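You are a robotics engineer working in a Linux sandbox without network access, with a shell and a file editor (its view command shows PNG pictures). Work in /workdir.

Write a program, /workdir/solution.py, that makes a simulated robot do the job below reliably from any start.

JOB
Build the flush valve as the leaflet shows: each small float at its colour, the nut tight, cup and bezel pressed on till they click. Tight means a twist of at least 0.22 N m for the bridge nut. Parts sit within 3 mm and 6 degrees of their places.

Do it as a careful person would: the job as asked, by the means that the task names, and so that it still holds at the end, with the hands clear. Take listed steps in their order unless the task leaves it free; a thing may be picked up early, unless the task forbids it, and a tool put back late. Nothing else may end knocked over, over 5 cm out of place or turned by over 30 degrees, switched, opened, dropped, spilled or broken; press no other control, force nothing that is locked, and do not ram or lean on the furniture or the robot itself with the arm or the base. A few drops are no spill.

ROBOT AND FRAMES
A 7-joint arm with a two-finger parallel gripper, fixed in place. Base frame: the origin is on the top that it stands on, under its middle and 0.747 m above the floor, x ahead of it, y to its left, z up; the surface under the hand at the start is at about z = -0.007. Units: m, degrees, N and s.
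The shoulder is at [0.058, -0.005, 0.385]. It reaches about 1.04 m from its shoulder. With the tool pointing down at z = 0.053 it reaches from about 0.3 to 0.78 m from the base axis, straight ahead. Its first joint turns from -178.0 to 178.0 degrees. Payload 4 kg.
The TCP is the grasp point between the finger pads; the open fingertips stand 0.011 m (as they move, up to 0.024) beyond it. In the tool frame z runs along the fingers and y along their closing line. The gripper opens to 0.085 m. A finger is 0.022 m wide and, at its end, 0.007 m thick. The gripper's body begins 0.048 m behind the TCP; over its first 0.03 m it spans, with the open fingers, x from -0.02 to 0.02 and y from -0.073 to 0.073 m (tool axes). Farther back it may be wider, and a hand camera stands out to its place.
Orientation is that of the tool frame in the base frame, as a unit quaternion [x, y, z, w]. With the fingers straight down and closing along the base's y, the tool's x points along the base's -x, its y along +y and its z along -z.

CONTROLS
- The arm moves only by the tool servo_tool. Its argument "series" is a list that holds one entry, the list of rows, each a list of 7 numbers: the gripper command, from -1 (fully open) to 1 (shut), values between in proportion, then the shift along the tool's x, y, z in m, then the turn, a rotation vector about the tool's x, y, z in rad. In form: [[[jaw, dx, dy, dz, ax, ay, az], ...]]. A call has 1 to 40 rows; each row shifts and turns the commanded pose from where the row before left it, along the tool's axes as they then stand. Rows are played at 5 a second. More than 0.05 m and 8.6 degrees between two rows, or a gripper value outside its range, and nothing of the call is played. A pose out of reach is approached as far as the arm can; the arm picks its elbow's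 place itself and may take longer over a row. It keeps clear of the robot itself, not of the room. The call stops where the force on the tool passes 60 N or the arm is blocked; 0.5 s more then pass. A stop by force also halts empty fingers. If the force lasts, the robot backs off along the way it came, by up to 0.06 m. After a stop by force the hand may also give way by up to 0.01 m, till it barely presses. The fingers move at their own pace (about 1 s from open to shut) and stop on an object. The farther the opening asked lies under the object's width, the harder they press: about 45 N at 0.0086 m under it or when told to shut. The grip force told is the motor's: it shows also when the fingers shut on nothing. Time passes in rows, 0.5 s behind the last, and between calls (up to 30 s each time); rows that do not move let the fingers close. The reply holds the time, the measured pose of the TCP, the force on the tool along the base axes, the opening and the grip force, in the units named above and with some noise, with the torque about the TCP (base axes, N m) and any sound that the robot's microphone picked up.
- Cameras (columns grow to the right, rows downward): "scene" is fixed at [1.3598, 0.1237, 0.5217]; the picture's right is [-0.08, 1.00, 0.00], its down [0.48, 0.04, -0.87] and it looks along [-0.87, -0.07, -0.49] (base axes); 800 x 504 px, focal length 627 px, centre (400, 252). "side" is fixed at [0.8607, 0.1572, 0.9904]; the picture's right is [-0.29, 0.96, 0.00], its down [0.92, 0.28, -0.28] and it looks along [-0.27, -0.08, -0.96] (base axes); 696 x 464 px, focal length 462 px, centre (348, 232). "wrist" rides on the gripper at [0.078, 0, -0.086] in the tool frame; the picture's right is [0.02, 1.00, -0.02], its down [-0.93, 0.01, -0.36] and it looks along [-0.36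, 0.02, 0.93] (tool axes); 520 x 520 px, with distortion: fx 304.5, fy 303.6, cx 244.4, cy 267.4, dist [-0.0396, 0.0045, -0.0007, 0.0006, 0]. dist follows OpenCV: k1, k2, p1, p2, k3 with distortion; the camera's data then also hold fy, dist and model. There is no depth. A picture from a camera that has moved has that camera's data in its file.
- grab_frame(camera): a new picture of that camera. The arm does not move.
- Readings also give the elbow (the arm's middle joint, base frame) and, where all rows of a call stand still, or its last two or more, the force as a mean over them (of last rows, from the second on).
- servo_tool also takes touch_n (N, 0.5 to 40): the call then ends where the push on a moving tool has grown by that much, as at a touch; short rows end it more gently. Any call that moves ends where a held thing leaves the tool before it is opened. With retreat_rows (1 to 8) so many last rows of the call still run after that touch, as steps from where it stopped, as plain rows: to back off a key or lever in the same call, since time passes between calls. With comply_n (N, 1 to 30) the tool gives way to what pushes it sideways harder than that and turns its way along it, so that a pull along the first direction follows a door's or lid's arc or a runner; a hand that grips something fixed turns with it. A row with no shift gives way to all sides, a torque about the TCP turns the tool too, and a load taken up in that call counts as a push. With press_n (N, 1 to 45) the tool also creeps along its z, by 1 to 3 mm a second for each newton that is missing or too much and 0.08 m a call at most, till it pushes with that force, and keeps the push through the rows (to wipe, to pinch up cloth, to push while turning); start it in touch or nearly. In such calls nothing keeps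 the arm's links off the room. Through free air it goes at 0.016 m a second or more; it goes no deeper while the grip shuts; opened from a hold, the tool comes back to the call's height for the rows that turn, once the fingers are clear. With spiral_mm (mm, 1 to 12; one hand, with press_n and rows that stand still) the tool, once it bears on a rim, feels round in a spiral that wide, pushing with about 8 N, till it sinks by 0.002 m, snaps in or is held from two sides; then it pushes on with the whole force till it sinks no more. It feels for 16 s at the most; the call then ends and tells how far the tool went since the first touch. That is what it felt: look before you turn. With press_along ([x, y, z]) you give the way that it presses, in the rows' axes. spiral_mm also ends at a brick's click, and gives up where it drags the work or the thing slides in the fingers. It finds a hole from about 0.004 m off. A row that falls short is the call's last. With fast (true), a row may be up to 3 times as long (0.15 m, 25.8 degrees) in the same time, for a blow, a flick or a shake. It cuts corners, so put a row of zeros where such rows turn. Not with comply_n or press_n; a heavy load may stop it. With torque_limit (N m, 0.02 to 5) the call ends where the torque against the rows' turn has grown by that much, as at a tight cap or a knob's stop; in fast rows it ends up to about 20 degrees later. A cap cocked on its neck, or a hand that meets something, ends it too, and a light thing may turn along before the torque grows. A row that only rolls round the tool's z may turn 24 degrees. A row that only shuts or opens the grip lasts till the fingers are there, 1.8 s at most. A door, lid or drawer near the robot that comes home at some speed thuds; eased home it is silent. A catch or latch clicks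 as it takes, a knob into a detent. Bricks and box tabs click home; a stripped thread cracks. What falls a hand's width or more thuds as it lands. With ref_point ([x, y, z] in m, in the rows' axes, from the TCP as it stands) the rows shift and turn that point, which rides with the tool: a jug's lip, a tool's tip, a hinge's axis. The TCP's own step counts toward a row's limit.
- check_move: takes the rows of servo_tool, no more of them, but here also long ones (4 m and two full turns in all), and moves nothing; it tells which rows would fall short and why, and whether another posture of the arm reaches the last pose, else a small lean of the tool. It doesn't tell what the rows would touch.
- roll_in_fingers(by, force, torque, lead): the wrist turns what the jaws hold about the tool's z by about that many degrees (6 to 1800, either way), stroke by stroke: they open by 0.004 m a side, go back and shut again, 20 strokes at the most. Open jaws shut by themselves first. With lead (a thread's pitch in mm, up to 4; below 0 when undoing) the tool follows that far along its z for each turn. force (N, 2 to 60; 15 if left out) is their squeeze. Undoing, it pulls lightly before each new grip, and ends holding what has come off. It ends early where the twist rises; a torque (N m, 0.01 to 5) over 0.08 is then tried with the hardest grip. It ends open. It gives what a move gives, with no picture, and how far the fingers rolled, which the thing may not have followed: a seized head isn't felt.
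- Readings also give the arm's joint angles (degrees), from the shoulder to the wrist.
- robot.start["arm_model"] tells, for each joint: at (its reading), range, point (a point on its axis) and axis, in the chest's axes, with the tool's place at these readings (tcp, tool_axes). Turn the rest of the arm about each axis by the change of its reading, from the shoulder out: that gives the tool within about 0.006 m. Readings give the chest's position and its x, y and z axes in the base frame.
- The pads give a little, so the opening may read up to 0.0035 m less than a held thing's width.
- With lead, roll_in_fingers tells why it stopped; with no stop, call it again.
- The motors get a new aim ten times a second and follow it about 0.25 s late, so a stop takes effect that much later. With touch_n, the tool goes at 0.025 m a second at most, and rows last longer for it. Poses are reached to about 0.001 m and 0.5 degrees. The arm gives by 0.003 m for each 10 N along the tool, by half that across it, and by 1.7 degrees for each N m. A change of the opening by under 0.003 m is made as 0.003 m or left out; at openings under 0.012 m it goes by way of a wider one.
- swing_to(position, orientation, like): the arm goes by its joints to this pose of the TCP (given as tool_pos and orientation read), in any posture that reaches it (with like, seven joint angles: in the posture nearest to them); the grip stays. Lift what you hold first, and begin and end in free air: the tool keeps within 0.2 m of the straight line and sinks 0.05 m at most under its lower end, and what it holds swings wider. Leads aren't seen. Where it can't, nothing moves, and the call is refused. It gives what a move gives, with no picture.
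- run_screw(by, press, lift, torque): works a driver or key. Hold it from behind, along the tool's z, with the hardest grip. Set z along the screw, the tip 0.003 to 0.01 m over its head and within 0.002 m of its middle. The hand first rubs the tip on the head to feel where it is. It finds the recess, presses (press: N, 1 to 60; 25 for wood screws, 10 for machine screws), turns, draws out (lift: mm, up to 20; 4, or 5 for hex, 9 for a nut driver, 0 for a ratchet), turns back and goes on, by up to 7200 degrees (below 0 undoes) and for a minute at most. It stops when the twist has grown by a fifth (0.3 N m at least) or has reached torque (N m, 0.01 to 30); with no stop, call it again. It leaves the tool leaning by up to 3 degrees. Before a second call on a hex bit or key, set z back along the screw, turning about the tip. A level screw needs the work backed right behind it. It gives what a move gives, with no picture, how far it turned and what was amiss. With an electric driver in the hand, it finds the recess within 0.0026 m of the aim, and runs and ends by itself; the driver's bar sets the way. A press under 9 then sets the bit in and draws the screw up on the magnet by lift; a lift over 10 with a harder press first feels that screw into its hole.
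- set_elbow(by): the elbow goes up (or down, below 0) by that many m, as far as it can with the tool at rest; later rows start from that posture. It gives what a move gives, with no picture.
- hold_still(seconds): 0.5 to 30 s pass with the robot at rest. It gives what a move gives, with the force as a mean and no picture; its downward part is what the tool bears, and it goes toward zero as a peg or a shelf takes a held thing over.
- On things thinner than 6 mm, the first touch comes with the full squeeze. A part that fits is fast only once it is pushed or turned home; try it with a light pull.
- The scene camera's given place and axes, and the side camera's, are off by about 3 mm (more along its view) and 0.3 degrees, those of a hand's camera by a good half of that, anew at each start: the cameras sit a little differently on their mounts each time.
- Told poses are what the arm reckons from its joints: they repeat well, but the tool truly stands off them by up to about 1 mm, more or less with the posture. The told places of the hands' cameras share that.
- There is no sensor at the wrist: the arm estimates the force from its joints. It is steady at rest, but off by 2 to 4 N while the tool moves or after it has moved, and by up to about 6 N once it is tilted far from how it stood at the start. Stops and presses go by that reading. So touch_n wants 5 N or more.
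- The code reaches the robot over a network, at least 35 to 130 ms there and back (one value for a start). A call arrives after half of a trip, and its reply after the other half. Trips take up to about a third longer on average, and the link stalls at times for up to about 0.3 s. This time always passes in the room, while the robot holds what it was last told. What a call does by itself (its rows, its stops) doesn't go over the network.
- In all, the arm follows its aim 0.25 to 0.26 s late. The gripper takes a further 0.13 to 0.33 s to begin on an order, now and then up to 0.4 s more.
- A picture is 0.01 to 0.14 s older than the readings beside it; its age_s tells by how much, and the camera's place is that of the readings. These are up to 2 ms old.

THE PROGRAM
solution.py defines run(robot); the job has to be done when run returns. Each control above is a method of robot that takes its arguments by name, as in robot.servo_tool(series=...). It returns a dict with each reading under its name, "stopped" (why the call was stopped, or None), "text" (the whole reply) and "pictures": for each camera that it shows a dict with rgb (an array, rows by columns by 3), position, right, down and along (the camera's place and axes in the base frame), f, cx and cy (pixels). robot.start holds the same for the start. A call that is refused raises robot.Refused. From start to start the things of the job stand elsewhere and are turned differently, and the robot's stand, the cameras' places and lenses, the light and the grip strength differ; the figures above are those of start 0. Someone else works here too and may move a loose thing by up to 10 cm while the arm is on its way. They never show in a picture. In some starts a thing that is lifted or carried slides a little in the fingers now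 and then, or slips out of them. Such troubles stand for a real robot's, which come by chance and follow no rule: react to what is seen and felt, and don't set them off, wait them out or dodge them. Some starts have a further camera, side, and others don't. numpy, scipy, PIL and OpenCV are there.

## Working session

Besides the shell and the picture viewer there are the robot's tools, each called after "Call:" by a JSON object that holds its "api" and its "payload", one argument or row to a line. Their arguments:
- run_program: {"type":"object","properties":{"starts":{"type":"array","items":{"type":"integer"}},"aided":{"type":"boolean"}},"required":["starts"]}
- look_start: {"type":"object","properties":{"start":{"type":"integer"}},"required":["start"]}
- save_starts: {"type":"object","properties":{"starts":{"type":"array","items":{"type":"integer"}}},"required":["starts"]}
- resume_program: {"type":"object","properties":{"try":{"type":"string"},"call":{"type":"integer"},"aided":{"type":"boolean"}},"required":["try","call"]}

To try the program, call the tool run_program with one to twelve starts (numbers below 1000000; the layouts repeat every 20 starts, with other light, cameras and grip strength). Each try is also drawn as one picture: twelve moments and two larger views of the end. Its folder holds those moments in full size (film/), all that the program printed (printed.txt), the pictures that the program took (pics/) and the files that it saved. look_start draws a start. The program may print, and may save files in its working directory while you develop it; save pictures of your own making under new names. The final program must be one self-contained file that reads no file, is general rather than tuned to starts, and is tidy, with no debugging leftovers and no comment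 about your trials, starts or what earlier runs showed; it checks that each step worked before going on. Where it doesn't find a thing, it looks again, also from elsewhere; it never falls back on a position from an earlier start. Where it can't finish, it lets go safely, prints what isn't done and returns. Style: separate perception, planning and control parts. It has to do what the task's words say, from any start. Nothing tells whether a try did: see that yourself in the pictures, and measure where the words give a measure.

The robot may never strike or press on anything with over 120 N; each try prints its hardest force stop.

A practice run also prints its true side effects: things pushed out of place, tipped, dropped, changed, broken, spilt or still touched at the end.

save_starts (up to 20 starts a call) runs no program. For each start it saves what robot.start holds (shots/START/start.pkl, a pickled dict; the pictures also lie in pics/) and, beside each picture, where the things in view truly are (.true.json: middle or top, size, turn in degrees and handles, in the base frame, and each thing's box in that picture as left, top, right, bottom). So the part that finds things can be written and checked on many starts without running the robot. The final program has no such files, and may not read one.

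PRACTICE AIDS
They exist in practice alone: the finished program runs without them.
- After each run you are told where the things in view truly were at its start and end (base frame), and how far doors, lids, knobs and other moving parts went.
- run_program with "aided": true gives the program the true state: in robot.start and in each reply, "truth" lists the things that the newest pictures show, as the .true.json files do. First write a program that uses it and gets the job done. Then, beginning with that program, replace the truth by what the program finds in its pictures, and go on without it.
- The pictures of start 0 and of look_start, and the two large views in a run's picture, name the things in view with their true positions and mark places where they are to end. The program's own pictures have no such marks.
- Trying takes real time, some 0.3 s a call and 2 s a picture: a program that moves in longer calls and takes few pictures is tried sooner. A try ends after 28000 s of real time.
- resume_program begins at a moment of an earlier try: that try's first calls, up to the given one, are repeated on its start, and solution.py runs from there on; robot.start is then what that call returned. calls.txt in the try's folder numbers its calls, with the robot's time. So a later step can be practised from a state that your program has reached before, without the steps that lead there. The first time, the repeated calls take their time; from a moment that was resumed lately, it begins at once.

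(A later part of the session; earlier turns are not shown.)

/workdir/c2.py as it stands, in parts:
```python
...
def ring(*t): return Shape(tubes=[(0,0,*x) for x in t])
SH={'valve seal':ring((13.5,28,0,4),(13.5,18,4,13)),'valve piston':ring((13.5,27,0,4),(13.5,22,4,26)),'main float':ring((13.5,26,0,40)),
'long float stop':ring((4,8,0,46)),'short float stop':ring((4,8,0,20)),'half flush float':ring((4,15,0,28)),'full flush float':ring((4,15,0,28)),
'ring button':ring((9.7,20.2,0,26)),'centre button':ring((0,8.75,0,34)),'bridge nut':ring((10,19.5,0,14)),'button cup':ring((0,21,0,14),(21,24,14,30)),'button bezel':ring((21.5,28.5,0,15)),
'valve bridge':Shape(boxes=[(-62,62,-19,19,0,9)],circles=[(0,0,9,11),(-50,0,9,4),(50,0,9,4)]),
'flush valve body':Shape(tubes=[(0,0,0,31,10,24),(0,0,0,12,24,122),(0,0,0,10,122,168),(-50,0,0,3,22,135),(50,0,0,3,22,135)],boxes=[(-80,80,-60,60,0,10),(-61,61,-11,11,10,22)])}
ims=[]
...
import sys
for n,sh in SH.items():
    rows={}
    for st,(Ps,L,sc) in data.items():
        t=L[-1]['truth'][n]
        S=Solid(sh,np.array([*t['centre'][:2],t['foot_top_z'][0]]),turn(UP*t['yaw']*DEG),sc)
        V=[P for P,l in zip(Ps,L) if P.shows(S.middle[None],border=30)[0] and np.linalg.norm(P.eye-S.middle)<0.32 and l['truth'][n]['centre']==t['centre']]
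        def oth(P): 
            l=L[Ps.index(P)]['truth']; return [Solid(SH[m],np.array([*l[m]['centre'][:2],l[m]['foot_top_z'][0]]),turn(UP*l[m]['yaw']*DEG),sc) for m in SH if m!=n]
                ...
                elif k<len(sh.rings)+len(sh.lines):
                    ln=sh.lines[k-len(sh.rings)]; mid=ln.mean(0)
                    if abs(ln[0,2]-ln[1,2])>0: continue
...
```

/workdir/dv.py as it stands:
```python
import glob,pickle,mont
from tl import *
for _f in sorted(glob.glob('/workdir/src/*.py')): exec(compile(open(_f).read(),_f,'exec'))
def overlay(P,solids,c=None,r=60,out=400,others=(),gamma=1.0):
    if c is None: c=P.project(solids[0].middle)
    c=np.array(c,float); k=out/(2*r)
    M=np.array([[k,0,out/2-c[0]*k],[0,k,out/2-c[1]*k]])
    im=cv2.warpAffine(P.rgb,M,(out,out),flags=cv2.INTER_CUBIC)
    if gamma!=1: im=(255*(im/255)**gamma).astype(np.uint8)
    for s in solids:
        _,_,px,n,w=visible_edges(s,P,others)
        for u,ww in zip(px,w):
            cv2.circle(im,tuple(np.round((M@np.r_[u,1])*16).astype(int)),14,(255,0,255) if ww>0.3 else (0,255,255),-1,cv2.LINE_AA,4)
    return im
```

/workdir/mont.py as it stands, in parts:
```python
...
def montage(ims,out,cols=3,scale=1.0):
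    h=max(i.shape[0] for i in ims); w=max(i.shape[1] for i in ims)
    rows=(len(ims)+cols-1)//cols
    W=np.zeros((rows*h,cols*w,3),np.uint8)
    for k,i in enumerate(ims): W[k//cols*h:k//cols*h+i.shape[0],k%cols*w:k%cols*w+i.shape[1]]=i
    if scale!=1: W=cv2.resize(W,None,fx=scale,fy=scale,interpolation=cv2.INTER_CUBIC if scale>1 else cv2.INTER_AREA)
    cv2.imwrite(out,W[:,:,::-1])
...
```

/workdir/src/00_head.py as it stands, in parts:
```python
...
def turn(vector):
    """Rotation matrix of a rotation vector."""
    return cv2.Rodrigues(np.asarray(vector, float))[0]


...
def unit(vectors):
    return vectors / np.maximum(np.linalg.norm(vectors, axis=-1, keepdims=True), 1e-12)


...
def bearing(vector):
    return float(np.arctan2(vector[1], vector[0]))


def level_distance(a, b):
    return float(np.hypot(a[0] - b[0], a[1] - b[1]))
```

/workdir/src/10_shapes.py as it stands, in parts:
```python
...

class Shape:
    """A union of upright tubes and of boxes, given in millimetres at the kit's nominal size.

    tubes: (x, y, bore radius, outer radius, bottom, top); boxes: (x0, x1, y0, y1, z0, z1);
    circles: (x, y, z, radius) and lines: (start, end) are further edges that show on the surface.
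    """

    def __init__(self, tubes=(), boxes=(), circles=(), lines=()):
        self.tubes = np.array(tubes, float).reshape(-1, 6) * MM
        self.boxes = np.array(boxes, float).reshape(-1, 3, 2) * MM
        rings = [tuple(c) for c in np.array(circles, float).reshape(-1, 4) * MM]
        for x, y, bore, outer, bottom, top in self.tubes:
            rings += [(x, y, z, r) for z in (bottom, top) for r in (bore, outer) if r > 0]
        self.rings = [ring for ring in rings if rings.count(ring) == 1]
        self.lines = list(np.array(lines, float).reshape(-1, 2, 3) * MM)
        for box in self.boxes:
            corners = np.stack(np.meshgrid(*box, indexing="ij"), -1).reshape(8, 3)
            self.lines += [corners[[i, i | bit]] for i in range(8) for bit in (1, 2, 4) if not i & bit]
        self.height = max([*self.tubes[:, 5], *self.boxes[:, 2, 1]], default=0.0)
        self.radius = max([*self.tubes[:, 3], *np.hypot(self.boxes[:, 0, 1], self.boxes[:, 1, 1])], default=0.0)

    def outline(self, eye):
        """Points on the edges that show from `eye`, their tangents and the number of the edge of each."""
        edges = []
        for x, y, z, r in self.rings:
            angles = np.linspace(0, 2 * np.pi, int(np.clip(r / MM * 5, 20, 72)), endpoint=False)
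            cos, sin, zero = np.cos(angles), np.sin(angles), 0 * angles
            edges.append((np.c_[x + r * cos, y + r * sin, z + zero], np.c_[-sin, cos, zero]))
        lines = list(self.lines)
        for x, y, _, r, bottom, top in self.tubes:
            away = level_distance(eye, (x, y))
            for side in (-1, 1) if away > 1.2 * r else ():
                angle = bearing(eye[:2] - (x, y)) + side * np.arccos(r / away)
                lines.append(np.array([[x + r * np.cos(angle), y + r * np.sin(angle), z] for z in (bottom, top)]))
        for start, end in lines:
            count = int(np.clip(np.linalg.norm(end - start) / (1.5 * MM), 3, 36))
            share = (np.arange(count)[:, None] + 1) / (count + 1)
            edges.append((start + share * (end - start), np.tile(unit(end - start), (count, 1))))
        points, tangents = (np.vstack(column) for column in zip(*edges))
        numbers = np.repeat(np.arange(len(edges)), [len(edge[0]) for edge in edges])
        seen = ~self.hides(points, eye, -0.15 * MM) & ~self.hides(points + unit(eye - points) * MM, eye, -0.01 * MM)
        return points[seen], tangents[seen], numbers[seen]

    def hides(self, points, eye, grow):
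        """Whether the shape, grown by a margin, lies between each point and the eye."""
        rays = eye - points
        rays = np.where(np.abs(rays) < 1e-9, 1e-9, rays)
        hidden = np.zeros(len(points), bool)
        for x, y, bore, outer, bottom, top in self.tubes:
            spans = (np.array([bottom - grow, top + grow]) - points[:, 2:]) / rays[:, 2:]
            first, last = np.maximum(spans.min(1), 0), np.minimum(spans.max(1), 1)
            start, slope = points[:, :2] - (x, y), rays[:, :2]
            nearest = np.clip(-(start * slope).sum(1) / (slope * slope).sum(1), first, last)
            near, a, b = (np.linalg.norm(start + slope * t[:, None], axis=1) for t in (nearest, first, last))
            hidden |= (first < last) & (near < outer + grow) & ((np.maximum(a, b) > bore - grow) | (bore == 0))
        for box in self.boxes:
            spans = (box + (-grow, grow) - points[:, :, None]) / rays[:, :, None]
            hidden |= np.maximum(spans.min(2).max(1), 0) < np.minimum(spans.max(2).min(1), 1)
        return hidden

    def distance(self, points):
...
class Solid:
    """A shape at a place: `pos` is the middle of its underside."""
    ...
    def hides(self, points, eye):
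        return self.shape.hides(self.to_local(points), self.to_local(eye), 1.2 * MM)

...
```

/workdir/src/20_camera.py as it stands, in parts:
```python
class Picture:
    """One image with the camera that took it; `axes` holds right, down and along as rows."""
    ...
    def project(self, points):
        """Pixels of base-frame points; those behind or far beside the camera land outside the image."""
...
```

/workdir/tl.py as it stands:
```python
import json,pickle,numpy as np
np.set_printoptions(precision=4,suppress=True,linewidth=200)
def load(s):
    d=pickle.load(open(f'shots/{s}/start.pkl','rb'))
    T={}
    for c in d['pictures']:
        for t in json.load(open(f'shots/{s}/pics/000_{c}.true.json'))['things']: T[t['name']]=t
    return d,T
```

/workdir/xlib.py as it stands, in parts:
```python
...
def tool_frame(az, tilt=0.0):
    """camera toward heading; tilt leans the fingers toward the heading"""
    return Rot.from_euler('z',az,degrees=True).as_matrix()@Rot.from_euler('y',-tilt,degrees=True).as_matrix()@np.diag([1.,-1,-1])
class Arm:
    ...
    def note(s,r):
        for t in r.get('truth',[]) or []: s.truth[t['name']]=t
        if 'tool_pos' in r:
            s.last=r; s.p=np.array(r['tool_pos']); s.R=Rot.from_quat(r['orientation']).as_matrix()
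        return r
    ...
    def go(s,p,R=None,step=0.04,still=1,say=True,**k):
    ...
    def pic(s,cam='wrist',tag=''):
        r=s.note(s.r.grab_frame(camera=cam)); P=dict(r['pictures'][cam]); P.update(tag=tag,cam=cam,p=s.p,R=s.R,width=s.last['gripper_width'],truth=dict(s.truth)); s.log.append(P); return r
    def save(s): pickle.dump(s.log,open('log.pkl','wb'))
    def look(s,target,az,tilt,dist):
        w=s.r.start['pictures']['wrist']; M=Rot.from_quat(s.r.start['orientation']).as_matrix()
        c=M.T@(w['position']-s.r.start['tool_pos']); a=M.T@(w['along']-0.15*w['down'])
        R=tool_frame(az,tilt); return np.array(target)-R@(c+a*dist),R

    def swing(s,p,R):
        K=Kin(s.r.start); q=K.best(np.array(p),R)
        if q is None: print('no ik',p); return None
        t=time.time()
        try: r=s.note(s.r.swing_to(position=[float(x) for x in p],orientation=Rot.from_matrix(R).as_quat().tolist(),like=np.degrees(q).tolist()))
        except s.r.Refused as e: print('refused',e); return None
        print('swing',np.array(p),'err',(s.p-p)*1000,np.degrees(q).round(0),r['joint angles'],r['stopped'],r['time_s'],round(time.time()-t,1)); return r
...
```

View /workdir/v/a.png

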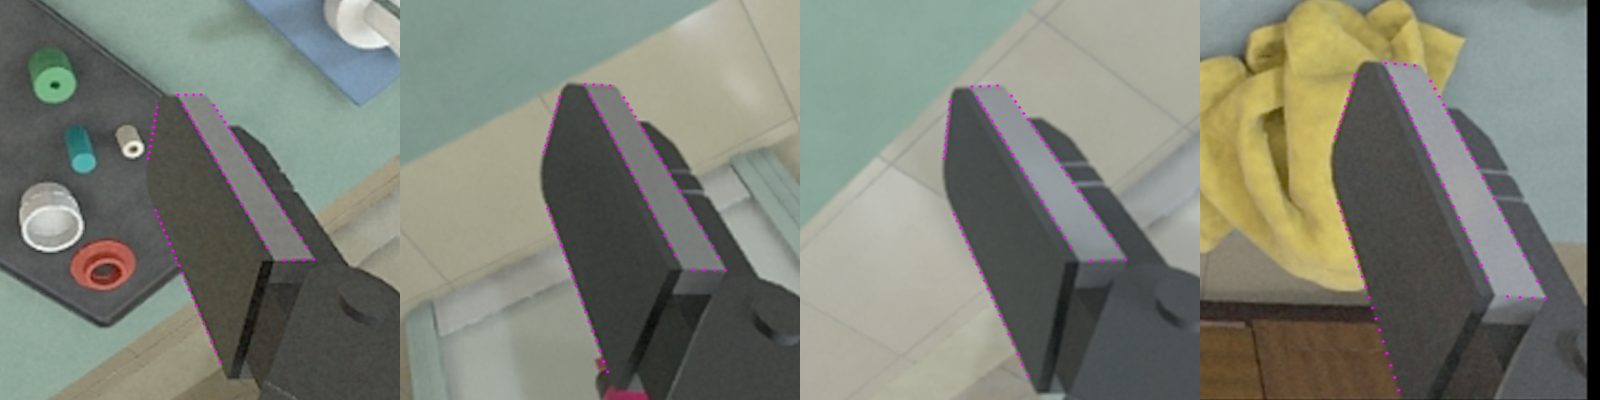

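```bash
cd /workdir; sed -i "s/        def oth(P): /        if not V: continue\n        def oth(P):/; s/t=L\[-1\]\['truth'\]\[n\]/t=L[-1 if 'body' not in n else 1]['truth'][n]/" c2.py; python3 c2.py 'flush valve body' | tail -n +33
```

```text
      ('sil', 0.0, 26.0, 0.0, 40.0) 362 w 0.27 dr,dz [-0.03 -0.01]
long float stop 0 3 [ 0.27  0.61 -0.05  0.  ] z -4.05 0.84
      ('ring', 0.0, 0.0, 0.0, 8.0) 59 w 0.6 dr,dz [-0.14  1.22]
      ('ring', 0.0, 0.0, 46.0, 4.0) 60 w 0.85 dr,dz [-0.51 -0.02]
      ('ring', 0.0, 0.0, 46.0, 8.0) 120 w 0.76 dr,dz [-0.03 -0.04]
      ('sil', 0.0, 8.0, 0.0, 46.0) 180 w 0.3 dr,dz [-0.01  0.02]
short float stop 0 2 [0.48 1.05 0.01 0.  ] z -3.99 0.89
short float stop 9 5 [-0.7  -0.7  -1.32  0.  ] z -4.32 0.77
      ('ring', 0.0, 0.0, 0.0, 8.0) 136 w 0.59 dr,dz [-0.02  1.3 ]
      ('ring', 0.0, 0.0, 20.0, 4.0) 140 w 0.83 dr,dz [-0.5  -0.03]
      ('ring', 0.0, 0.0, 20.0, 8.0) 280 w 0.74 dr,dz [-0.03 -0.06]
      ('sil', 0.0, 8.0, 0.0, 20.0) 182 w 0.14 dr,dz [0.06 0.02]
half flush float 0 1 [ 0.34  0.36 -1.6   0.  ] z -5.6 0.98
half flush float 9 3 [-0.19 -0.03 -1.48  0.01] z -4.48 0.81
      ('ring', 0.0, 0.0, 0.0, 15.0) 58 w 0.47 dr,dz [0.02 1.66]
      ('ring', 0.0, 0.0, 28.0, 4.0) 80 w 0.68 dr,dz [-0.49 -0.03]
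      ('ring', 0.0, 0.0, 28.0, 15.0) 288 w 0.76 dr,dz [-0.08 -0.05]
full flush float 0 1 [ 0.97  0.53 -1.79  0.  ] z -5.79 0.99
full flush float 9 3 [-0.01 -0.53 -1.65  0.01] z -4.65 0.86
      ('ring', 0.0, 0.0, 0.0, 15.0) 135 w 0.63 dr,dz [0.05 1.29]
      ('ring', 0.0, 0.0, 28.0, 4.0) 80 w 0.75 dr,dz [-0.44 -0.1 ]
      ('ring', 0.0, 0.0, 28.0, 15.0) 288 w 0.72 dr,dz [-0.01 -0.08]
      ('sil', 0.0, 15.0, 0.0, 28.0) 144 w 0.22 dr,dz [-0.    0.01]
ring button 0 3 [ 0.17  0.54 -0.17  0.  ] z -4.17 0.84
      ('ring', 0.0, 0.0, 0.0, 9.7) 41 w 0.22 dr,dz [0.04 0.31]
      ('ring', 0.0, 0.0, 0.0, 20.2) 86 w 0.41 dr,dz [0.   1.33]
      ('ring', 0.0, 0.0, 26.0, 9.7) 144 w 0.62 dr,dz [-0.13 -0.26]
      ('ring', 0.0, 0.0, 26.0, 20.2) 203 w 0.43 dr,dz [-0.09 -0.17]
centre button 0 3 [0.53 0.38 0.24 0.  ] z -3.76 0.89
centre button 9 4 [-0.56 -0.52 -1.57 -0.  ] z -4.57 0.91
      ('ring', 0.0, 0.0, 0.0, 8.8) 131 w 0.54 dr,dz [0.03 1.7 ]
      ('ring', 0.0, 0.0, 34.0, 8.8) 301 w 0.7 dr,dz [-0.03 -0.06]
      ('sil', 0.0, 8.8, 0.0, 34.0) 308 w 0.21 dr,dz [0.09 0.07]
bridge nut 0 1 [ 0.42  0.12  4.43 -0.  ] z 0.43 0.93
bridge nut 9 4 [-0.05  0.53 -1.28 -0.01] z -4.28 0.6
      ('ring', 0.0, 0.0, 0.0, 10.0) 82 w 0.33 dr,dz [0.3  0.86]
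      ('ring', 0.0, 0.0, 0.0, 19.5) 135 w 0.31 dr,dz [0.38 0.44]
      ('ring', 0.0, 0.0, 14.0, 10.0) 235 w 0.57 dr,dz [ 0.33 -0.33]
      ('ring', 0.0, 0.0, 14.0, 19.5) 335 w 0.43 dr,dz [ 0.23 -0.22]
button cup 0 3 [ 0.41  0.79 -0.03  0.01] z -4.03 0.93
button cup 9 5 [-0.42 -0.43 -1.38  0.03] z -4.38 0.92
      ('ring', 0.0, 0.0, 0.0, 21.0) 180 w 0.54 dr,dz [-0.07  1.21]
      ('ring', 0.0, 0.0, 14.0, 24.0) 235 w 0.37 dr,dz [0.27 1.38]
      ('ring', 0.0, 0.0, 30.0, 21.0) 576 w 0.57 dr,dz [-0.02 -0.03]
      ('ring', 0.0, 0.0, 30.0, 24.0) 576 w 0.7 dr,dz [-0.04 -0.03]
      ('sil', 0.0, 24.0, 14.0, 30.0) 140 w 0.18 dr,dz [0.   0.01]
button bezel 0 3 [-0.42  1.09  0.1   0.03] z -3.9 0.7
button bezel 9 3 [ 0.16 -0.31 -0.94  0.02] z -3.94 0.53
      ('ring', 0.0, 0.0, 0.0, 21.5) 188 w 0.12 dr,dz [ 0.7  -2.49]
      ('ring', 0.0, 0.0, 0.0, 28.5) 189 w 0.51 dr,dz [-0.07  0.56]
      ('ring', 0.0, 0.0, 15.0, 21.5) 432 w 0.47 dr,dz [-0.17 -0.38]
      ('ring', 0.0, 0.0, 15.0, 28.5) 432 w 0.61 dr,dz [-0.54 -0.1 ]
      ('sil', 0.0, 28.5, 0.0, 15.0) 120 w 0.13 dr,dz [-0.28 -0.01]
valve bridge 0 2 [-0.39 -0.06  0.22  2.24] z -3.78 0.97
valve bridge 9 4 [ 0.18  0.28 -1.09 -0.52] z -4.09 0.83
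      ('line', 0.0, 19.0, 0.0) 211 w 0.44 dr,dz [0.11 1.05]
      ('line', 0.0, 19.0, 9.0) 383 w 0.7 dr,dz [-0.01 -0.07]
      ('line', 62.0, 0.0, 0.0) 107 w 0.47 dr,dz [0.22 0.69]
      ('line', 62.0, 0.0, 9.0) 230 w 0.62 dr,dz [ 0.11 -0.05]
      ('ring', -50.0, 0.0, 9.0, 4.0) 100 w 0.73 dr,dz [-0.38 -0.02]
      ('ring', 0.0, 0.0, 9.0, 11.0) 330 w 0.63 dr,dz [-0.28 -0.05]
      ('ring', 50.0, 0.0, 9.0, 4.0) 80 w 0.51 dr,dz [-0.28  0.04]
flush valve body 0 7 [ 0.47  0.56 -1.03 -9.07] z -8.03 0.52
flush valve body 9 5 [-0.55 -0.37  0.95  7.3 ] z -6.05 0.5
      ('line', 0.0, 11.0, 10.0) 138 w 0.17 dr,dz [-1.01  3.13]
      ('line', 0.0, 11.0, 22.0) 339 w 0.26 dr,dz [1.19 1.97]
      ('line', 0.0, 60.0, 0.0) 144 w 0.29 dr,dz [0.16 2.14]
      ('line', 0.0, 60.0, 10.0) 820 w 0.29 dr,dz [-1.45  1.97]
      ('line', 61.0, 0.0, 10.0) 28 w 0.54 dr,dz [-2.15 -1.57]
      ('line', 61.0, 0.0, 22.0) 271 w 0.57 dr,dz [1.11 4.95]
      ('line', 80.0, 0.0, 0.0) 72 w 0.33 dr,dz [-2.28 -2.76]
      ('line', 80.0, 0.0, 10.0) 815 w 0.27 dr,dz [-1.57  0.42]
      ('ring', -50.0, 0.0, 22.0, 3.0) 89 w 0.24 dr,dz [-0.99  3.02]
      ('ring', -50.0, 0.0, 135.0, 3.0) 220 w 0.19 dr,dz [0.26 0.77]
      ('ring', 0.0, 0.0, 10.0, 31.0) 241 w 0.24 dr,dz [-0.37  3.47]
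      ('ring', 0.0, 0.0, 24.0, 12.0) 326 w 0.26 dr,dz [0.39 4.24]
      ('ring', 0.0, 0.0, 24.0, 31.0) 708 w 0.34 dr,dz [0.06 4.74]
      ('ring', 0.0, 0.0, 122.0, 10.0) 277 w 0.07 dr,dz [-0.16 -0.73]
      ('ring', 0.0, 0.0, 122.0, 12.0) 459 w 0.18 dr,dz [0.66 1.25]
      ('ring', 0.0, 0.0, 168.0, 10.0) 575 w 0.25 dr,dz [-0.83 -0.2 ]
      ('ring', 50.0, 0.0, 22.0, 3.0) 111 w 0.23 dr,dz [-1.35 -1.74]
      ('ring', 50.0, 0.0, 135.0, 3.0) 240 w 0.22 dr,dz [0.   0.04]
      ('sil', -50.0, 3.0, 22.0, 135.0) 731 w 0.16 dr,dz [-0.05 -0.05]
      ('sil', 0.0, 10.0, 122.0, 168.0) 720 w 0.24 dr,dz [0.17 0.03]
      ('sil', 0.0, 12.0, 24.0, 122.0) 864 w 0.17 dr,dz [1.04 0.02]
      ('sil', 50.0, 3.0, 22.0, 135.0) 855 w 0.24 dr,dz [-0.06  0.01]
```

View /workdir/v/a.png

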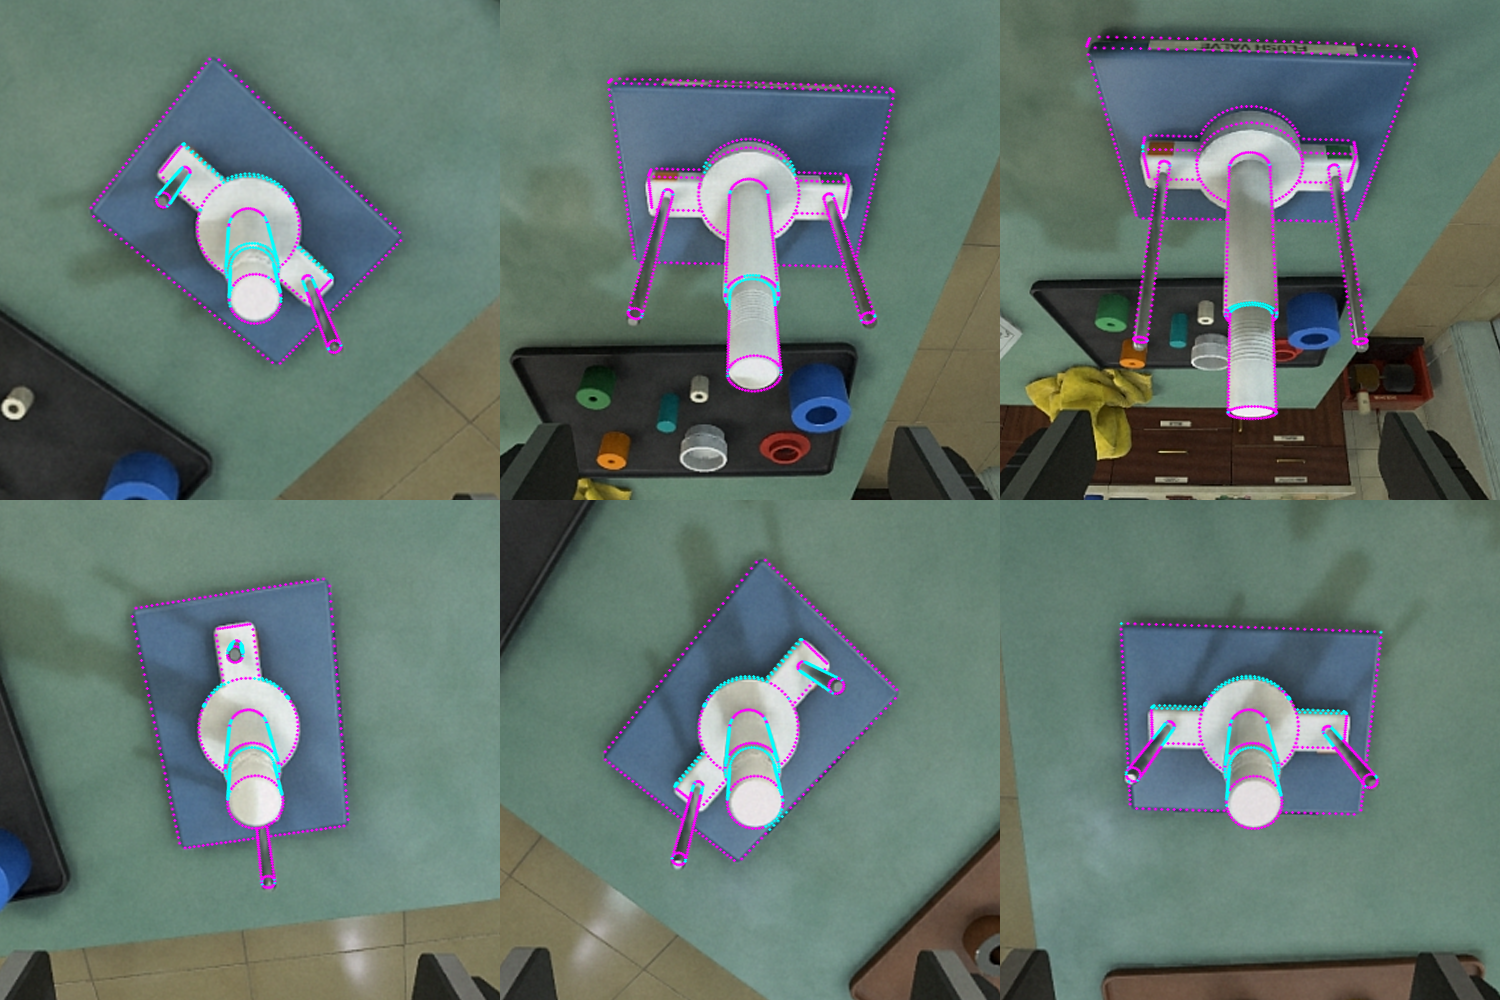

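```bash
cd /workdir; python3 - <<'E'
s=open('/workdir/src/10_shapes.py').read()
a=s.index('class Shape:'); b=s.index('    def hides(self, points, eye, grow):')
s=s[:a]+'''class Shape:
    """A union of upright tubes and of boxes, given in millimetres at the kit's nominal size.

    tubes: (x, y, bore radius, outer radius, bottom, top) and boxes: (x0, x1, y0, y1, z0, z1); a seventh
    number rounds the top edge. circles: (x, y, z, radius) and lines: (start, end) are further edges.
    """

    def __init__(self, tubes=(), boxes=(), circles=(), lines=()):
        tubes, boxes = (np.array([(*row, 0)[:7] for row in rows], float).reshape(-1, 7) * MM for rows in (tubes, boxes))
        self.tubes, self.boxes = tubes[:, :6], boxes[:, :6].reshape(-1, 3, 2)
        rings = [(*circle, 0) for circle in np.array(circles, float).reshape(-1, 4) * MM]
        for x, y, bore, outer, bottom, top, rounding in tubes:
            rings += [(x, y, top, outer, rounding), (x, y, bottom, outer, 0)]
            rings += [(x, y, z, bore, 0) for z in (top, bottom) if bore > 0]
        self.rings = [ring for ring in rings if rings.count(ring) == 1]
        self.lines = [(start, end, 0) for start, end in np.array(lines, float).reshape(-1, 2, 3) * MM]
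        for x0, x1, y0, y1, z0, z1, rounding in boxes:
            corners = [(x0, y0), (x1, y0), (x1, y1), (x0, y1)]
            for a, b in zip(corners, corners[1:] + corners[:1]):
                self.lines += [(np.array([*a, z1]), np.array([*b, z1]), rounding),
                               (np.array([*a, z0]), np.array([*b, z0]), 0)]
        self.height = max([*self.tubes[:, 5], *self.boxes[:, 2, 1]], default=0.0)
        self.radius = max([*self.tubes[:, 3], *np.hypot(self.boxes[:, 0, 1], self.boxes[:, 1, 1])], default=0.0)

    def outline(self, eye):
        """Points on the edges that show from `eye`, their tangents and the number of the edge of each."""
        edges = []
        for x, y, z, r, rounding in self.rings:
            angles = np.linspace(0, 2 * np.pi, int(np.clip(r / MM * 5, 20, 72)), endpoint=False)
            cos, sin, zero = np.cos(angles), np.sin(angles), 0 * angles
            edges.append((np.stack([x + r * cos, y + r * sin, z + zero], 1), np.stack([-sin, cos, zero], 1), rounding))
        lines = list(self.lines)
        for x, y, _, r, bottom, top in self.tubes:
            away = level_distance(eye, (x, y))
            for side in (-1, 1) if away > 1.2 * r else ():
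                angle = bearing(eye[:2] - (x, y)) + side * np.arccos(r / away)
                foot = np.array([x + r * np.cos(angle), y + r * np.sin(angle), 0])
                lines.append((foot + bottom * UP, foot + top * UP, 0))
        for start, end, rounding in lines:
            count = int(np.clip(np.linalg.norm(end - start) / (1.5 * MM), 3, 36))
            share = (np.arange(count)[:, None] + 1) / (count + 1)
            edges.append((start + share * (end - start), np.tile(unit(end - start), (count, 1)), rounding))
        points, tangents = np.vstack([edge[0] for edge in edges]), np.vstack([edge[1] for edge in edges])
        numbers = np.repeat(np.arange(len(edges)), [len(edge[0]) for edge in edges])
        rounding = np.array([edge[2] for edge in edges])[numbers]
        seen = ~self.hides(points, eye, -0.15 * MM) & ~self.hides(points + unit(eye - points) * MM, eye, -0.01 * MM)
        # A rounded edge shows only on the far side, where the line of sight grazes it.
        outward, grazed = np.cross(tangents, UP), unit(np.cross(tangents, eye - points))
        seen &= (rounding == 0) | (grazed[:, 2] > 0)
        points = points + rounding[:, None] * (grazed - outward - UP)
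        return points[seen], tangents[seen], numbers[seen]

'''+s[b:]
open('/workdir/src/10_shapes.py','w').write(s)
s=open('/workdir/c2.py').read()
s=s.replace("Shape(tubes=[(0,0,0,31,10,24),(0,0,0,12,24,122),(0,0,0,10,122,168),(-50,0,0,3,22,135),(50,0,0,3,22,135)],boxes=[(-80,80,-60,60,0,10),(-61,61,-11,11,10,22)])","Shape(tubes=[(0,0,0,31,12,28),(0,0,0,13,28,124,1),(0,0,0,10,124,168,2.5),(-50,0,0,3,26,137,1.5),(50,0,0,3,26,137,1.5)],boxes=[(-80,80,-60,60,0,12,3),(-62,62,-12,12,12,26,2)])")
s=s.replace("ln=sh.lines[k-len(sh.rings)];","ln=np.array(sh.lines[k-len(sh.rings)][:2]);").replace("for n,sh in SH.items():","for n,sh in [(n,SH[n]) for n in sys.argv[1:]]:")
s=s.replace("(13.5,27,0,4),(13.5,22,4,26)","(13.7,27,1.3,5),(13.7,22,5,26)").replace("(13.5,28,0,4),(13.5,18,4,13)","(13.7,28,1.3,4),(13.7,18,4,13)").replace("(10,19.5,0,14)","(10.3,20,1.3,14)").replace("(0,21,0,14),(21,24,14,30)","(0,21,1.3,15),(21,24,15,30)").replace("(21.5,28.5,0,15)","(24.5,28.5,1.3,12),(21.3,28,12,15)")
open('/workdir/c2.py','w').write(s)
E
python3 c2.py 'flush valve body' 'button bezel' 'bridge nut'| tail -n +9
cat > e3.py <<'E'
def run(robot):
    A=Arm(robot); T=A.truth
    A.go(A.p+[0,0,0.03])
    b=np.array(T['flush valve body']['centre'])
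    A.swing([b[0],b[1],0.25],tool_frame(-30,45))
    def step(d,n=1,still=0,**k):
        p0=A.p.copy(); r=A.note(robot.servo_tool(series=[[[-1,*(A.R.T@np.array(d)/n*1e-3),0,0,0]]*n+[[-1,0,0,0,0,0,0]]*still],**k)); 
        C[:]+=d; print(d,n,still,'moved',((A.p-p0)*1000).round(1),'vs sum',((A.p-P0)*1000-C).round(1),r['force'],r['time_s'])
    C=np.zeros(3); P0=np.array([b[0],b[1],0.25])
    for i in range(3): step([0,0,0])
    step([0,0,-40]); step([0,0,0]); step([0,0,0],5)
    for i in range(6): step([0.2,0,0])
    for i in range(6): step([-0.2,0,0])
    for i in range(5): step([0,0.2,0])
    for i in range(5): step([0,-0.2,0])
    for i in range(3): step([0,0,-3])
    step([0,0,-10],3,touch_n=8); step([0,0,-10],3,touch_n=8)
    step([0,0,30],1,4); step([0,0,0]);step([30,0,0],1,4); step([0,0,0])
    L=T['flush valve leaflet']; y=L['yaw']; c=np.array(L['centre']); ex=np.array([np.cos(np.radians(y)),np.sin(np.radians(y)),0])
    A.go([*A.p[:2],0.3])
    for dx,dz in [(-0.12,0.0),(0.13,0.04),(0.05,-0.03)]:
        p,R=A.look(c+ex*dx+[0,0,dz+.02],y+90,70,0.235); 
        if A.swing([*p[:2],0.3],R): A.go(p,R); A.pic(tag='leaf'); A.go([*p[:2],0.3],R)
    A.save()
E
cat xlib.py e3.py > solution.py
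```

```text
flush valve body 0 7 [ 0.3   0.69 -0.56 -9.84] z -7.56 0.64
flush valve body 9 5 [-0.53 -0.36  1.76  8.04] z -5.24 0.7
      ('line', 0.0, 12.0, 12.0) 146 w 0.53 dr,dz [-0.44  3.23]
      ('line', 0.0, 12.0, 26.0) 203 w 0.63 dr,dz [-0.16  3.84]
      ('line', 0.0, 60.0, 0.0) 144 w 0.27 dr,dz [0.15 2.07]
      ('line', 0.0, 60.0, 12.0) 672 w 0.37 dr,dz [-1.66  1.85]
      ('line', 62.0, 0.0, 12.0) 32 w 0.48 dr,dz [-2.5  -2.36]
      ('line', 62.0, 0.0, 26.0) 280 w 0.59 dr,dz [0.12 2.12]
      ('line', 80.0, 0.0, 0.0) 72 w 0.33 dr,dz [-2.79 -3.61]
      ('line', 80.0, 0.0, 12.0) 742 w 0.29 dr,dz [-1.47  0.03]
      ('ring', -50.0, 0.0, 26.0, 3.0, 0.0) 88 w 0.43 dr,dz [-0.77  3.43]
      ('ring', -50.0, 0.0, 137.0, 3.0, 1.5) 115 w 0.3 dr,dz [ 0.22 -1.02]
      ('ring', 0.0, 0.0, 12.0, 31.0, 0.0) 239 w 0.29 dr,dz [-0.17  1.48]
      ('ring', 0.0, 0.0, 28.0, 13.0, 0.0) 350 w 0.38 dr,dz [-0.26  2.28]
      ('ring', 0.0, 0.0, 28.0, 31.0, 0.0) 693 w 0.43 dr,dz [-0.05  1.81]
      ('ring', 0.0, 0.0, 124.0, 10.0, 0.0) 277 w 0.31 dr,dz [ 0.05 -1.75]
      ('ring', 0.0, 0.0, 124.0, 13.0, 1.0) 183 w 0.32 dr,dz [-0.19 -0.73]
      ('ring', 0.0, 0.0, 168.0, 10.0, 2.5) 301 w 0.42 dr,dz [-0.36 -0.07]
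      ('ring', 50.0, 0.0, 26.0, 3.0, 0.0) 111 w 0.33 dr,dz [-0.71 -0.18]
      ('ring', 50.0, 0.0, 137.0, 3.0, 1.5) 128 w 0.28 dr,dz [-0.4  -0.32]
      ('sil', -50.0, 3.0, 26.0, 137.0) 734 w 0.19 dr,dz [-0.04 -0.09]
      ('sil', 0.0, 10.0, 124.0, 168.0) 696 w 0.28 dr,dz [0.16 0.02]
      ('sil', 0.0, 13.0, 28.0, 124.0) 864 w 0.2 dr,dz [0.03 0.  ]
      ('sil', 50.0, 3.0, 26.0, 137.0) 857 w 0.26 dr,dz [-0.05 -0.  ]
button bezel 0 3 [-0.44  0.68  0.47 -0.  ] z -3.53 0.79
button bezel 9 3 [-0.03 -0.76 -1.35  0.01] z -4.35 0.61
      ('ring', 0.0, 0.0, 1.3, 24.5, 0.0) 146 w 0.11 dr,dz [ 0.27 -1.05]
      ('ring', 0.0, 0.0, 1.3, 28.5, 0.0) 188 w 0.5 dr,dz [-0.16 -0.36]
      ('ring', 0.0, 0.0, 12.0, 21.3, 0.0) 231 w 0.2 dr,dz [0.06 2.57]
      ('ring', 0.0, 0.0, 12.0, 28.0, 0.0) 189 w 0.07 dr,dz [-0.56 -0.8 ]
      ('ring', 0.0, 0.0, 12.0, 28.5, 0.0) 225 w 0.08 dr,dz [-0.31 -0.39]
      ('ring', 0.0, 0.0, 15.0, 21.3, 0.0) 432 w 0.41 dr,dz [ 0.   -0.04]
      ('ring', 0.0, 0.0, 15.0, 28.0, 0.0) 432 w 0.44 dr,dz [-0.13  0.19]
bridge nut 0 1 [-0.22  0.25  0.44 -0.  ] z -3.56 0.96
bridge nut 9 4 [ 0.1   0.28 -1.54 -0.  ] z -4.54 0.86
      ('ring', 0.0, 0.0, 1.3, 10.3, 0.0) 89 w 0.42 dr,dz [ 0.09 -0.02]
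      ('ring', 0.0, 0.0, 1.3, 20.0, 0.0) 136 w 0.42 dr,dz [-0.16 -0.42]
      ('ring', 0.0, 0.0, 14.0, 10.3, 0.0) 240 w 0.65 dr,dz [0.13 0.01]
      ('ring', 0.0, 0.0, 14.0, 20.0, 0.0) 334 w 0.55 dr,dz [-0.04  0.02]
```

Call:
{"api": "run_program", "payload": {
  "starts": [1],
  "aided": true
}}

```text
start 1: the program ran to its end; ended at 52 s after 44 calls; force stops 0; side effects: none; picture: runs/004_start1/film.png
truly, at the start (base frame, m): flush valve body middle [0.519, -0.114, 0.077], turned -86.0 degrees; valve seal middle [0.841, -0.283, 0.009], turned 129.0 degrees; valve piston middle [0.754, -0.216, 0.015], turned -155.0 degrees; main float middle [0.343, 0.15, 0.022], turned 180.0 degrees; long float stop middle [0.513, 0.128, 0.024], turned 69.0 degrees; half flush float middle [0.683, -0.377, 0.016], turned 127.0 degrees; short float stop middle [0.693, -0.218, 0.012], turned -29.0 degrees; full flush float middle [0.611, -0.321, 0.016], turned 121.0 degrees; valve bridge middle [0.292, 0.029, 0.007], turned -56.0 degrees; ring button middle [0.445, 0.057, 0.015], turned 107.0 degrees; centre button middle [0.685, -0.269, 0.019], turned -165.0 degrees; bridge nut middle [0.367, 0.064, 0.009], turned -109.0 degrees; button cup middle [0.755, -0.353, 0.017], turned -2.0 degrees; button bezel middle [0.419, 0.208, 0.01], turned -131.0 degrees; flush valve leaflet middle [0.372, -0.338, 0.131], turned 122.0 degrees; float tray middle [0.735, -0.301, 0.005], turned 129.0 degrees
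truly, at the end (base frame, m): flush valve body middle [0.519, -0.114, 0.077], turned -86.0 degrees; valve seal middle [0.841, -0.283, 0.009], turned 129.0 degrees; valve piston middle [0.754, -0.216, 0.015], turned -155.0 degrees; main float middle [0.343, 0.15, 0.022], turned 180.0 degrees; long float stop middle [0.513, 0.128, 0.024], turned 69.0 degrees; half flush float middle [0.683, -0.377, 0.016], turned 127.0 degrees; short float stop middle [0.693, -0.218, 0.012], turned -29.0 degrees; full flush float middle [0.611, -0.321, 0.016], turned 121.0 degrees; valve bridge middle [0.292, 0.029, 0.007], turned -56.0 degrees; ring button middle [0.445, 0.057, 0.015], turned 107.0 degrees; centre button middle [0.685, -0.269, 0.019], turned -165.0 degrees; bridge nut middle [0.367, 0.064, 0.009], turned -109.0 degrees; button cup middle [0.755, -0.353, 0.017], turned -2.0 degrees; button bezel middle [0.419, 0.208, 0.01], turned -131.0 degrees; flush valve leaflet middle [0.372, -0.338, 0.131], turned 122.0 degrees; button tray middle [0.383, 0.109, 0.005], turned 121.0 degrees
vs sum [0.8 0.2 0.2] [-1.4, 0.4, 1.9] 24.2
[-0.2, 0, 0] 1 0 moved [-0.7  0.  -0.3] vs sum [ 0.3  0.2 -0.1] [-0.8, 0.7, 2.4] 25.1
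[0, 0.2, 0] 1 0 moved [-0.1  0.  -0.2] vs sum [ 0.2  0.  -0.3] [-0.9, 0.8, 2.4] 25.9
[0, 0.2, 0] 1 0 moved [0.  0.  0.1] vs sum [ 0.2 -0.2 -0.2] [-0.8, 0.6, 2.6] 26.6
[0, 0.2, 0] 1 0 moved [0. 0. 0.] vs sum [ 0.2 -0.4 -0.2] [-0.9, 0.6, 2.6] 27.4
[0, 0.2, 0] 1 0 moved [-0.6  1.3 -0.1] vs sum [-0.4  0.7 -0.3] [-1.3, 0.4, 2.5] 28.2
[0, 0.2, 0] 1 0 moved [ 0.1 -0.1  0.1] vs sum [-0.3  0.4 -0.2] [-1.3, 0.2, 2.5] 29.0
[0, -0.2, 0] 1 0 moved [0. 0. 0.] vs sum [-0.3  0.6 -0.2] [-1.4, 0.3, 2.5] 29.8
[0, -0.2, 0] 1 0 moved [0. 0. 0.] vs sum [-0.3  0.8 -0.2] [-1.4, 0.2, 2.4] 30.6
[0, -0.2, 0] 1 0 moved [ 0.4 -1.6  0.1] vs sum [ 0.1 -0.6 -0.1] [-2.2, 0.8, 1.9] 31.4
[0, -0.2, 0] 1 0 moved [0.  0.1 0. ] vs sum [ 0.1 -0.3 -0.1] [-2.2, 0.7, 1.8] 32.2
[0, -0.2, 0] 1 0 moved [0. 0. 0.] vs sum [ 0.1 -0.1 -0.1] [-2.1, 0.7, 1.8] 33.0
[0, 0, -3] 1 0 moved [ 0.4  0.3 -2.9] vs sum [ 0.5  0.2 -0. ] [-2.4, 0.2, 2.6] 33.8
[0, 0, -3] 1 0 moved [-0.5  0.  -3.2] vs sum [-0.   0.2 -0.2] [-2.5, 1.0, 2.4] 34.6
[0, 0, -3] 1 0 moved [ 0.2  0.  -3.2] vs sum [ 0.2  0.2 -0.4] [-1.4, 1.2, 2.1] 35.4
[0, 0, -10] 3 0 moved [  0.    0.5 -10.2] vs sum [ 0.2  0.7 -0.6] [-1.2, -0.2, 1.5] 36.5
[0, 0, -10] 3 0 moved [ 0.  -0.9 -9.6] vs sum [ 0.2 -0.2 -0.2] [-1.0, -0.7, 1.8] 37.8
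[0, 0, 30] 1 4 moved [-0.2  0.6 29.8] vs sum [-0.   0.4 -0.4] [-1.6, 0.5, -1.7] 39.4
[0, 0, 0] 1 0 moved [ 0.   0.  -0.1] vs sum [-0.   0.4 -0.5] [-1.6, 0.5, -1.7] 40.1
[30, 0, 0] 1 4 moved [30.3  0.   0.4] vs sum [ 0.3  0.4 -0.1] [-1.4, -1.0, 0.5] 41.7
[0, 0, 0] 1 0 moved [0. 0. 0.] vs sum [ 0.3  0.4 -0.1] [-1.3, -0.9, 0.5] 42.5
go [ 0.5493 -0.1136  0.3   ] err mm [ 0.4 -0.5  0.4] deg [0. 0. 0.] None [-1.3, 0.0, 0.7] [12.0, 18.3, 16.5, 129.8, -60.5, -16.4, 36.9] 44.0 1.0
no ik [np.float64(0.5554153751025142), np.float64(-0.36671265142505205), 0.3]
swing [ 0.4229 -0.1547  0.3   ] err [0.5644 0.1006 0.1   ] [  -0.   59.   -0.   69. -147. -115.   27.] [0.3, 59.5, 0.9, 68.4, -147.0, -114.5, 28.0] None 49.8 4.3
go [ 0.4229 -0.1547  0.235 ] err mm [-0.4356  0.2006 -0.6413] deg [-0.09  0.16 -0.1 ] None [2.9, -0.4, 2.1] [0.1, 65.7, 0.4, 68.3, -148.2, -109.6, 24.2] 51.0 1.2
go [ 0.4229 -0.1547  0.3   ] err mm [-0.4356 -0.4994  0.9   ] deg [ 0.16 -0.13 -0.04] None [0.9, -0.2, 0.0] [-0.1, 59.1, 0.1, 68.9, -146.7, -114.4, 27.6] 52.3 0.9
no ik [np.float64(0.4653291001828693), np.float64(-0.2225444750784596), 0.3]
```

```bash
cd /workdir; head -21 runs/004_start1/printed.txt | cut -c1-120; python3 -c "
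import pickle,mont
L=pickle.load(open('runs/004_start1/log.pkl','rb'))
mont.montage([p['rgb'][:400] for p in L],'v/a.png',1,2.4)
"
```

```text
go [ 0.5273 -0.1315  0.3377] err mm [-0.6  0.5  0.2] deg [0. 0. 0.] None [0.3, -0.1, 0.0] [15.2, 33.1, 51.5, 85.3, -26.4
swing [ 0.519 -0.114  0.25 ] err [ 0.1  0.  -0.4] [ -1.  24.   0. 138. -42. -30.  17.] [0.2, 24.3, 2.1, 137.9, -40.8, -2
[0, 0, 0] 1 0 moved [-0.2 -0.2  0.2] vs sum [-0.1 -0.2 -0.2] [-0.8, -0.3, 1.0] 10.4
[0, 0, 0] 1 0 moved [0. 0. 0.] vs sum [-0.1 -0.2 -0.2] [-0.7, -0.3, 0.9] 11.2
[0, 0, 0] 1 0 moved [0. 0. 0.] vs sum [-0.1 -0.2 -0.2] [-0.8, -0.4, 1.0] 12.0
[0, 0, -40] 1 0 moved [ -0.3   0.6 -39.5] vs sum [-0.4  0.4  0.3] [-1.2, 0.5, 1.9] 12.8
[0, 0, 0] 1 0 moved [0.4 0.5 0.1] vs sum [0.  0.9 0.4] [-1.3, 0.1, 2.4] 13.9
[0, 0, 0] 5 0 moved [ 0.   0.  -0.1] vs sum [0.  0.9 0.3] [-1.1, 0.1, 2.4] 15.4
[0.2, 0, 0] 1 0 moved [0. 0. 0.] vs sum [-0.2  0.9  0.3] [-1.1, 0.1, 2.3] 16.3
[0.2, 0, 0] 1 0 moved [0. 0. 0.] vs sum [-0.4  0.9  0.3] [-1.2, 0.0, 2.3] 17.1
[0.2, 0, 0] 1 0 moved [ 1.1 -0.7 -0.1] vs sum [0.5 0.2 0.2] [-1.4, 0.4, 2.0] 17.9
[0.2, 0, 0] 1 0 moved [-0.2  0.1 -0.1] vs sum [0.1 0.3 0.1] [-1.3, 0.5, 2.0] 18.7
[0.2, 0, 0] 1 0 moved [ 0.1 -0.1  0.1] vs sum [0.  0.2 0.2] [-1.5, 0.4, 1.9] 19.4
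[0.2, 0, 0] 1 0 moved [0. 0. 0.] vs sum [-0.2  0.2  0.2] [-1.5, 0.5, 2.0] 20.2
[-0.2, 0, 0] 1 0 moved [0. 0. 0.] vs sum [0.  0.2 0.2] [-1.5, 0.5, 1.9] 21.1
[-0.2, 0, 0] 1 0 moved [0. 0. 0.] vs sum [0.2 0.2 0.2] [-1.4, 0.4, 2.0] 21.8
[-0.2, 0, 0] 1 0 moved [0.  0.1 0. ] vs sum [0.4 0.3 0.2] [-1.4, 0.2, 1.9] 22.6
[-0.2, 0, 0] 1 0 moved [ 0.  -0.1  0. ] vs sum [0.6 0.2 0.2] [-1.3, 0.4, 1.9] 23.5
[-0.2, 0, 0] 1 0 moved [0. 0. 0.] vs sum [0.8 0.2 0.2] [-1.4, 0.4, 1.9] 24.2
[-0.2, 0, 0] 1 0 moved [-0.7  0.  -0.3] vs sum [ 0.3  0.2 -0.1] [-0.8, 0.7, 2.4] 25.1
[0, 0.2, 0] 1 0 moved [-0.1  0.  -0.2] vs sum [ 0.2  0.  -0.3] [-0.9, 0.8, 2.4] 25.9
```

View /workdir/v/a.png

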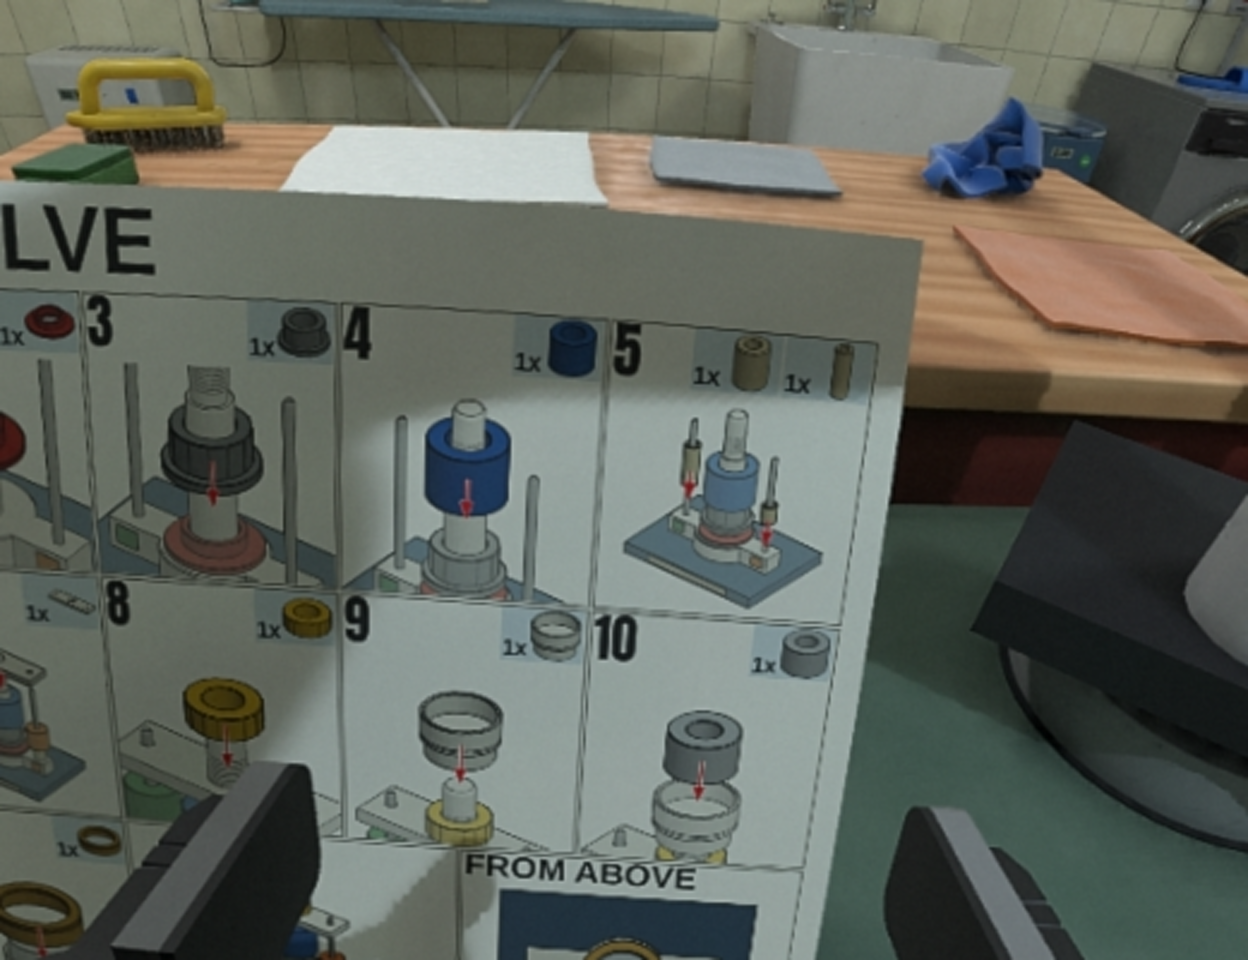

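```bash
cd /workdir; cat > c3.py <<'E'
from dv import *
ims=[]
for s in range(20):
    d,T=load(s)
    for n in ['float tray','button tray']:
        if n in T: print(s,n,T[n]['size'],T[n]['foot_top_z'],round(T['flush valve body']['size'][0]/.16,3))
for s in [0,2,7,8,13,15]:
    d,T=load(s)
    for c in ['side' if s in (0,2,8) else 'scene']:
        P=Picture(d['pictures'][c]); t=T['flush valve leaflet']; R=turn(UP*t['yaw']*DEG)
        L=Solid(Shape(lines=[((-210,0,0),(210,0,0)),((-210,0,297),(210,0,297)),((-210,0,0),(-210,0,297)),((210,0,0),(210,0,297))]),np.array([*t['centre'][:2],t['foot_top_z'][0]])+R@[0,-.0965,0.002],R@turn([-28*DEG,0,0]))
        B=Solid(Shape(boxes=[(-130,130,-130,210,60,95)],tubes=[(60,0,0,50,95,390),(0,0,0,120,0,60),(-30,160,0,30,95,600)]),np.zeros(3))
        ims.append(overlay(P,[L,B],P.project((L.pos+[0,0,.25])/2),220,520))
mont.montage(ims,'v/a.png',3)
E
python3 c3.py
```

```text
1 float tray [0.222, 0.299, 0.013] [-0.001, 0.011] 0.931
2 float tray [0.207, 0.26, 0.012] [-0.002, 0.011] 1.044
4 button tray [0.199, 0.291, 0.013] [-0.002, 0.011] 0.981
5 button tray [0.218, 0.294, 0.011] [-0.005, 0.006] 0.925
6 float tray [0.202, 0.299, 0.011] [-0.01, 0.001] 1.012
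7 button tray [0.224, 0.273, 0.012] [-0.007, 0.004] 0.95
8 float tray [0.208, 0.284, 0.012] [-0.01, 0.002] 1.012
9 button tray [0.197, 0.288, 0.012] [-0.007, 0.004] 1.006
10 float tray [0.216, 0.275, 0.013] [-0.001, 0.012] 1.031
11 button tray [0.195, 0.289, 0.011] [-0.005, 0.007] 0.963
12 button tray [0.197, 0.265, 0.011] [-0.002, 0.009] 0.938
14 float tray [0.219, 0.26, 0.011] [-0.002, 0.009] 0.963
15 float tray [0.224, 0.267, 0.012] [-0.005, 0.007] 1.044
17 button tray [0.205, 0.262, 0.012] [-0.001, 0.011] 0.969
18 button tray [0.224, 0.281, 0.013] [-0.008, 0.005] 0.925
19 float tray [0.203, 0.261, 0.012] [-0.008, 0.004] 0.938Traceback (most recent call last):
  File "/workdir/c3.py", line 10, in <module>
    P=Picture(d['pictures'][c]); t=T['flush valve leaflet']; R=turn(UP*t['yaw']*DEG)
                                   ~^^^^^^^^^^^^^^^^^^^^^^^
KeyError: 'flush valve leaflet'
```

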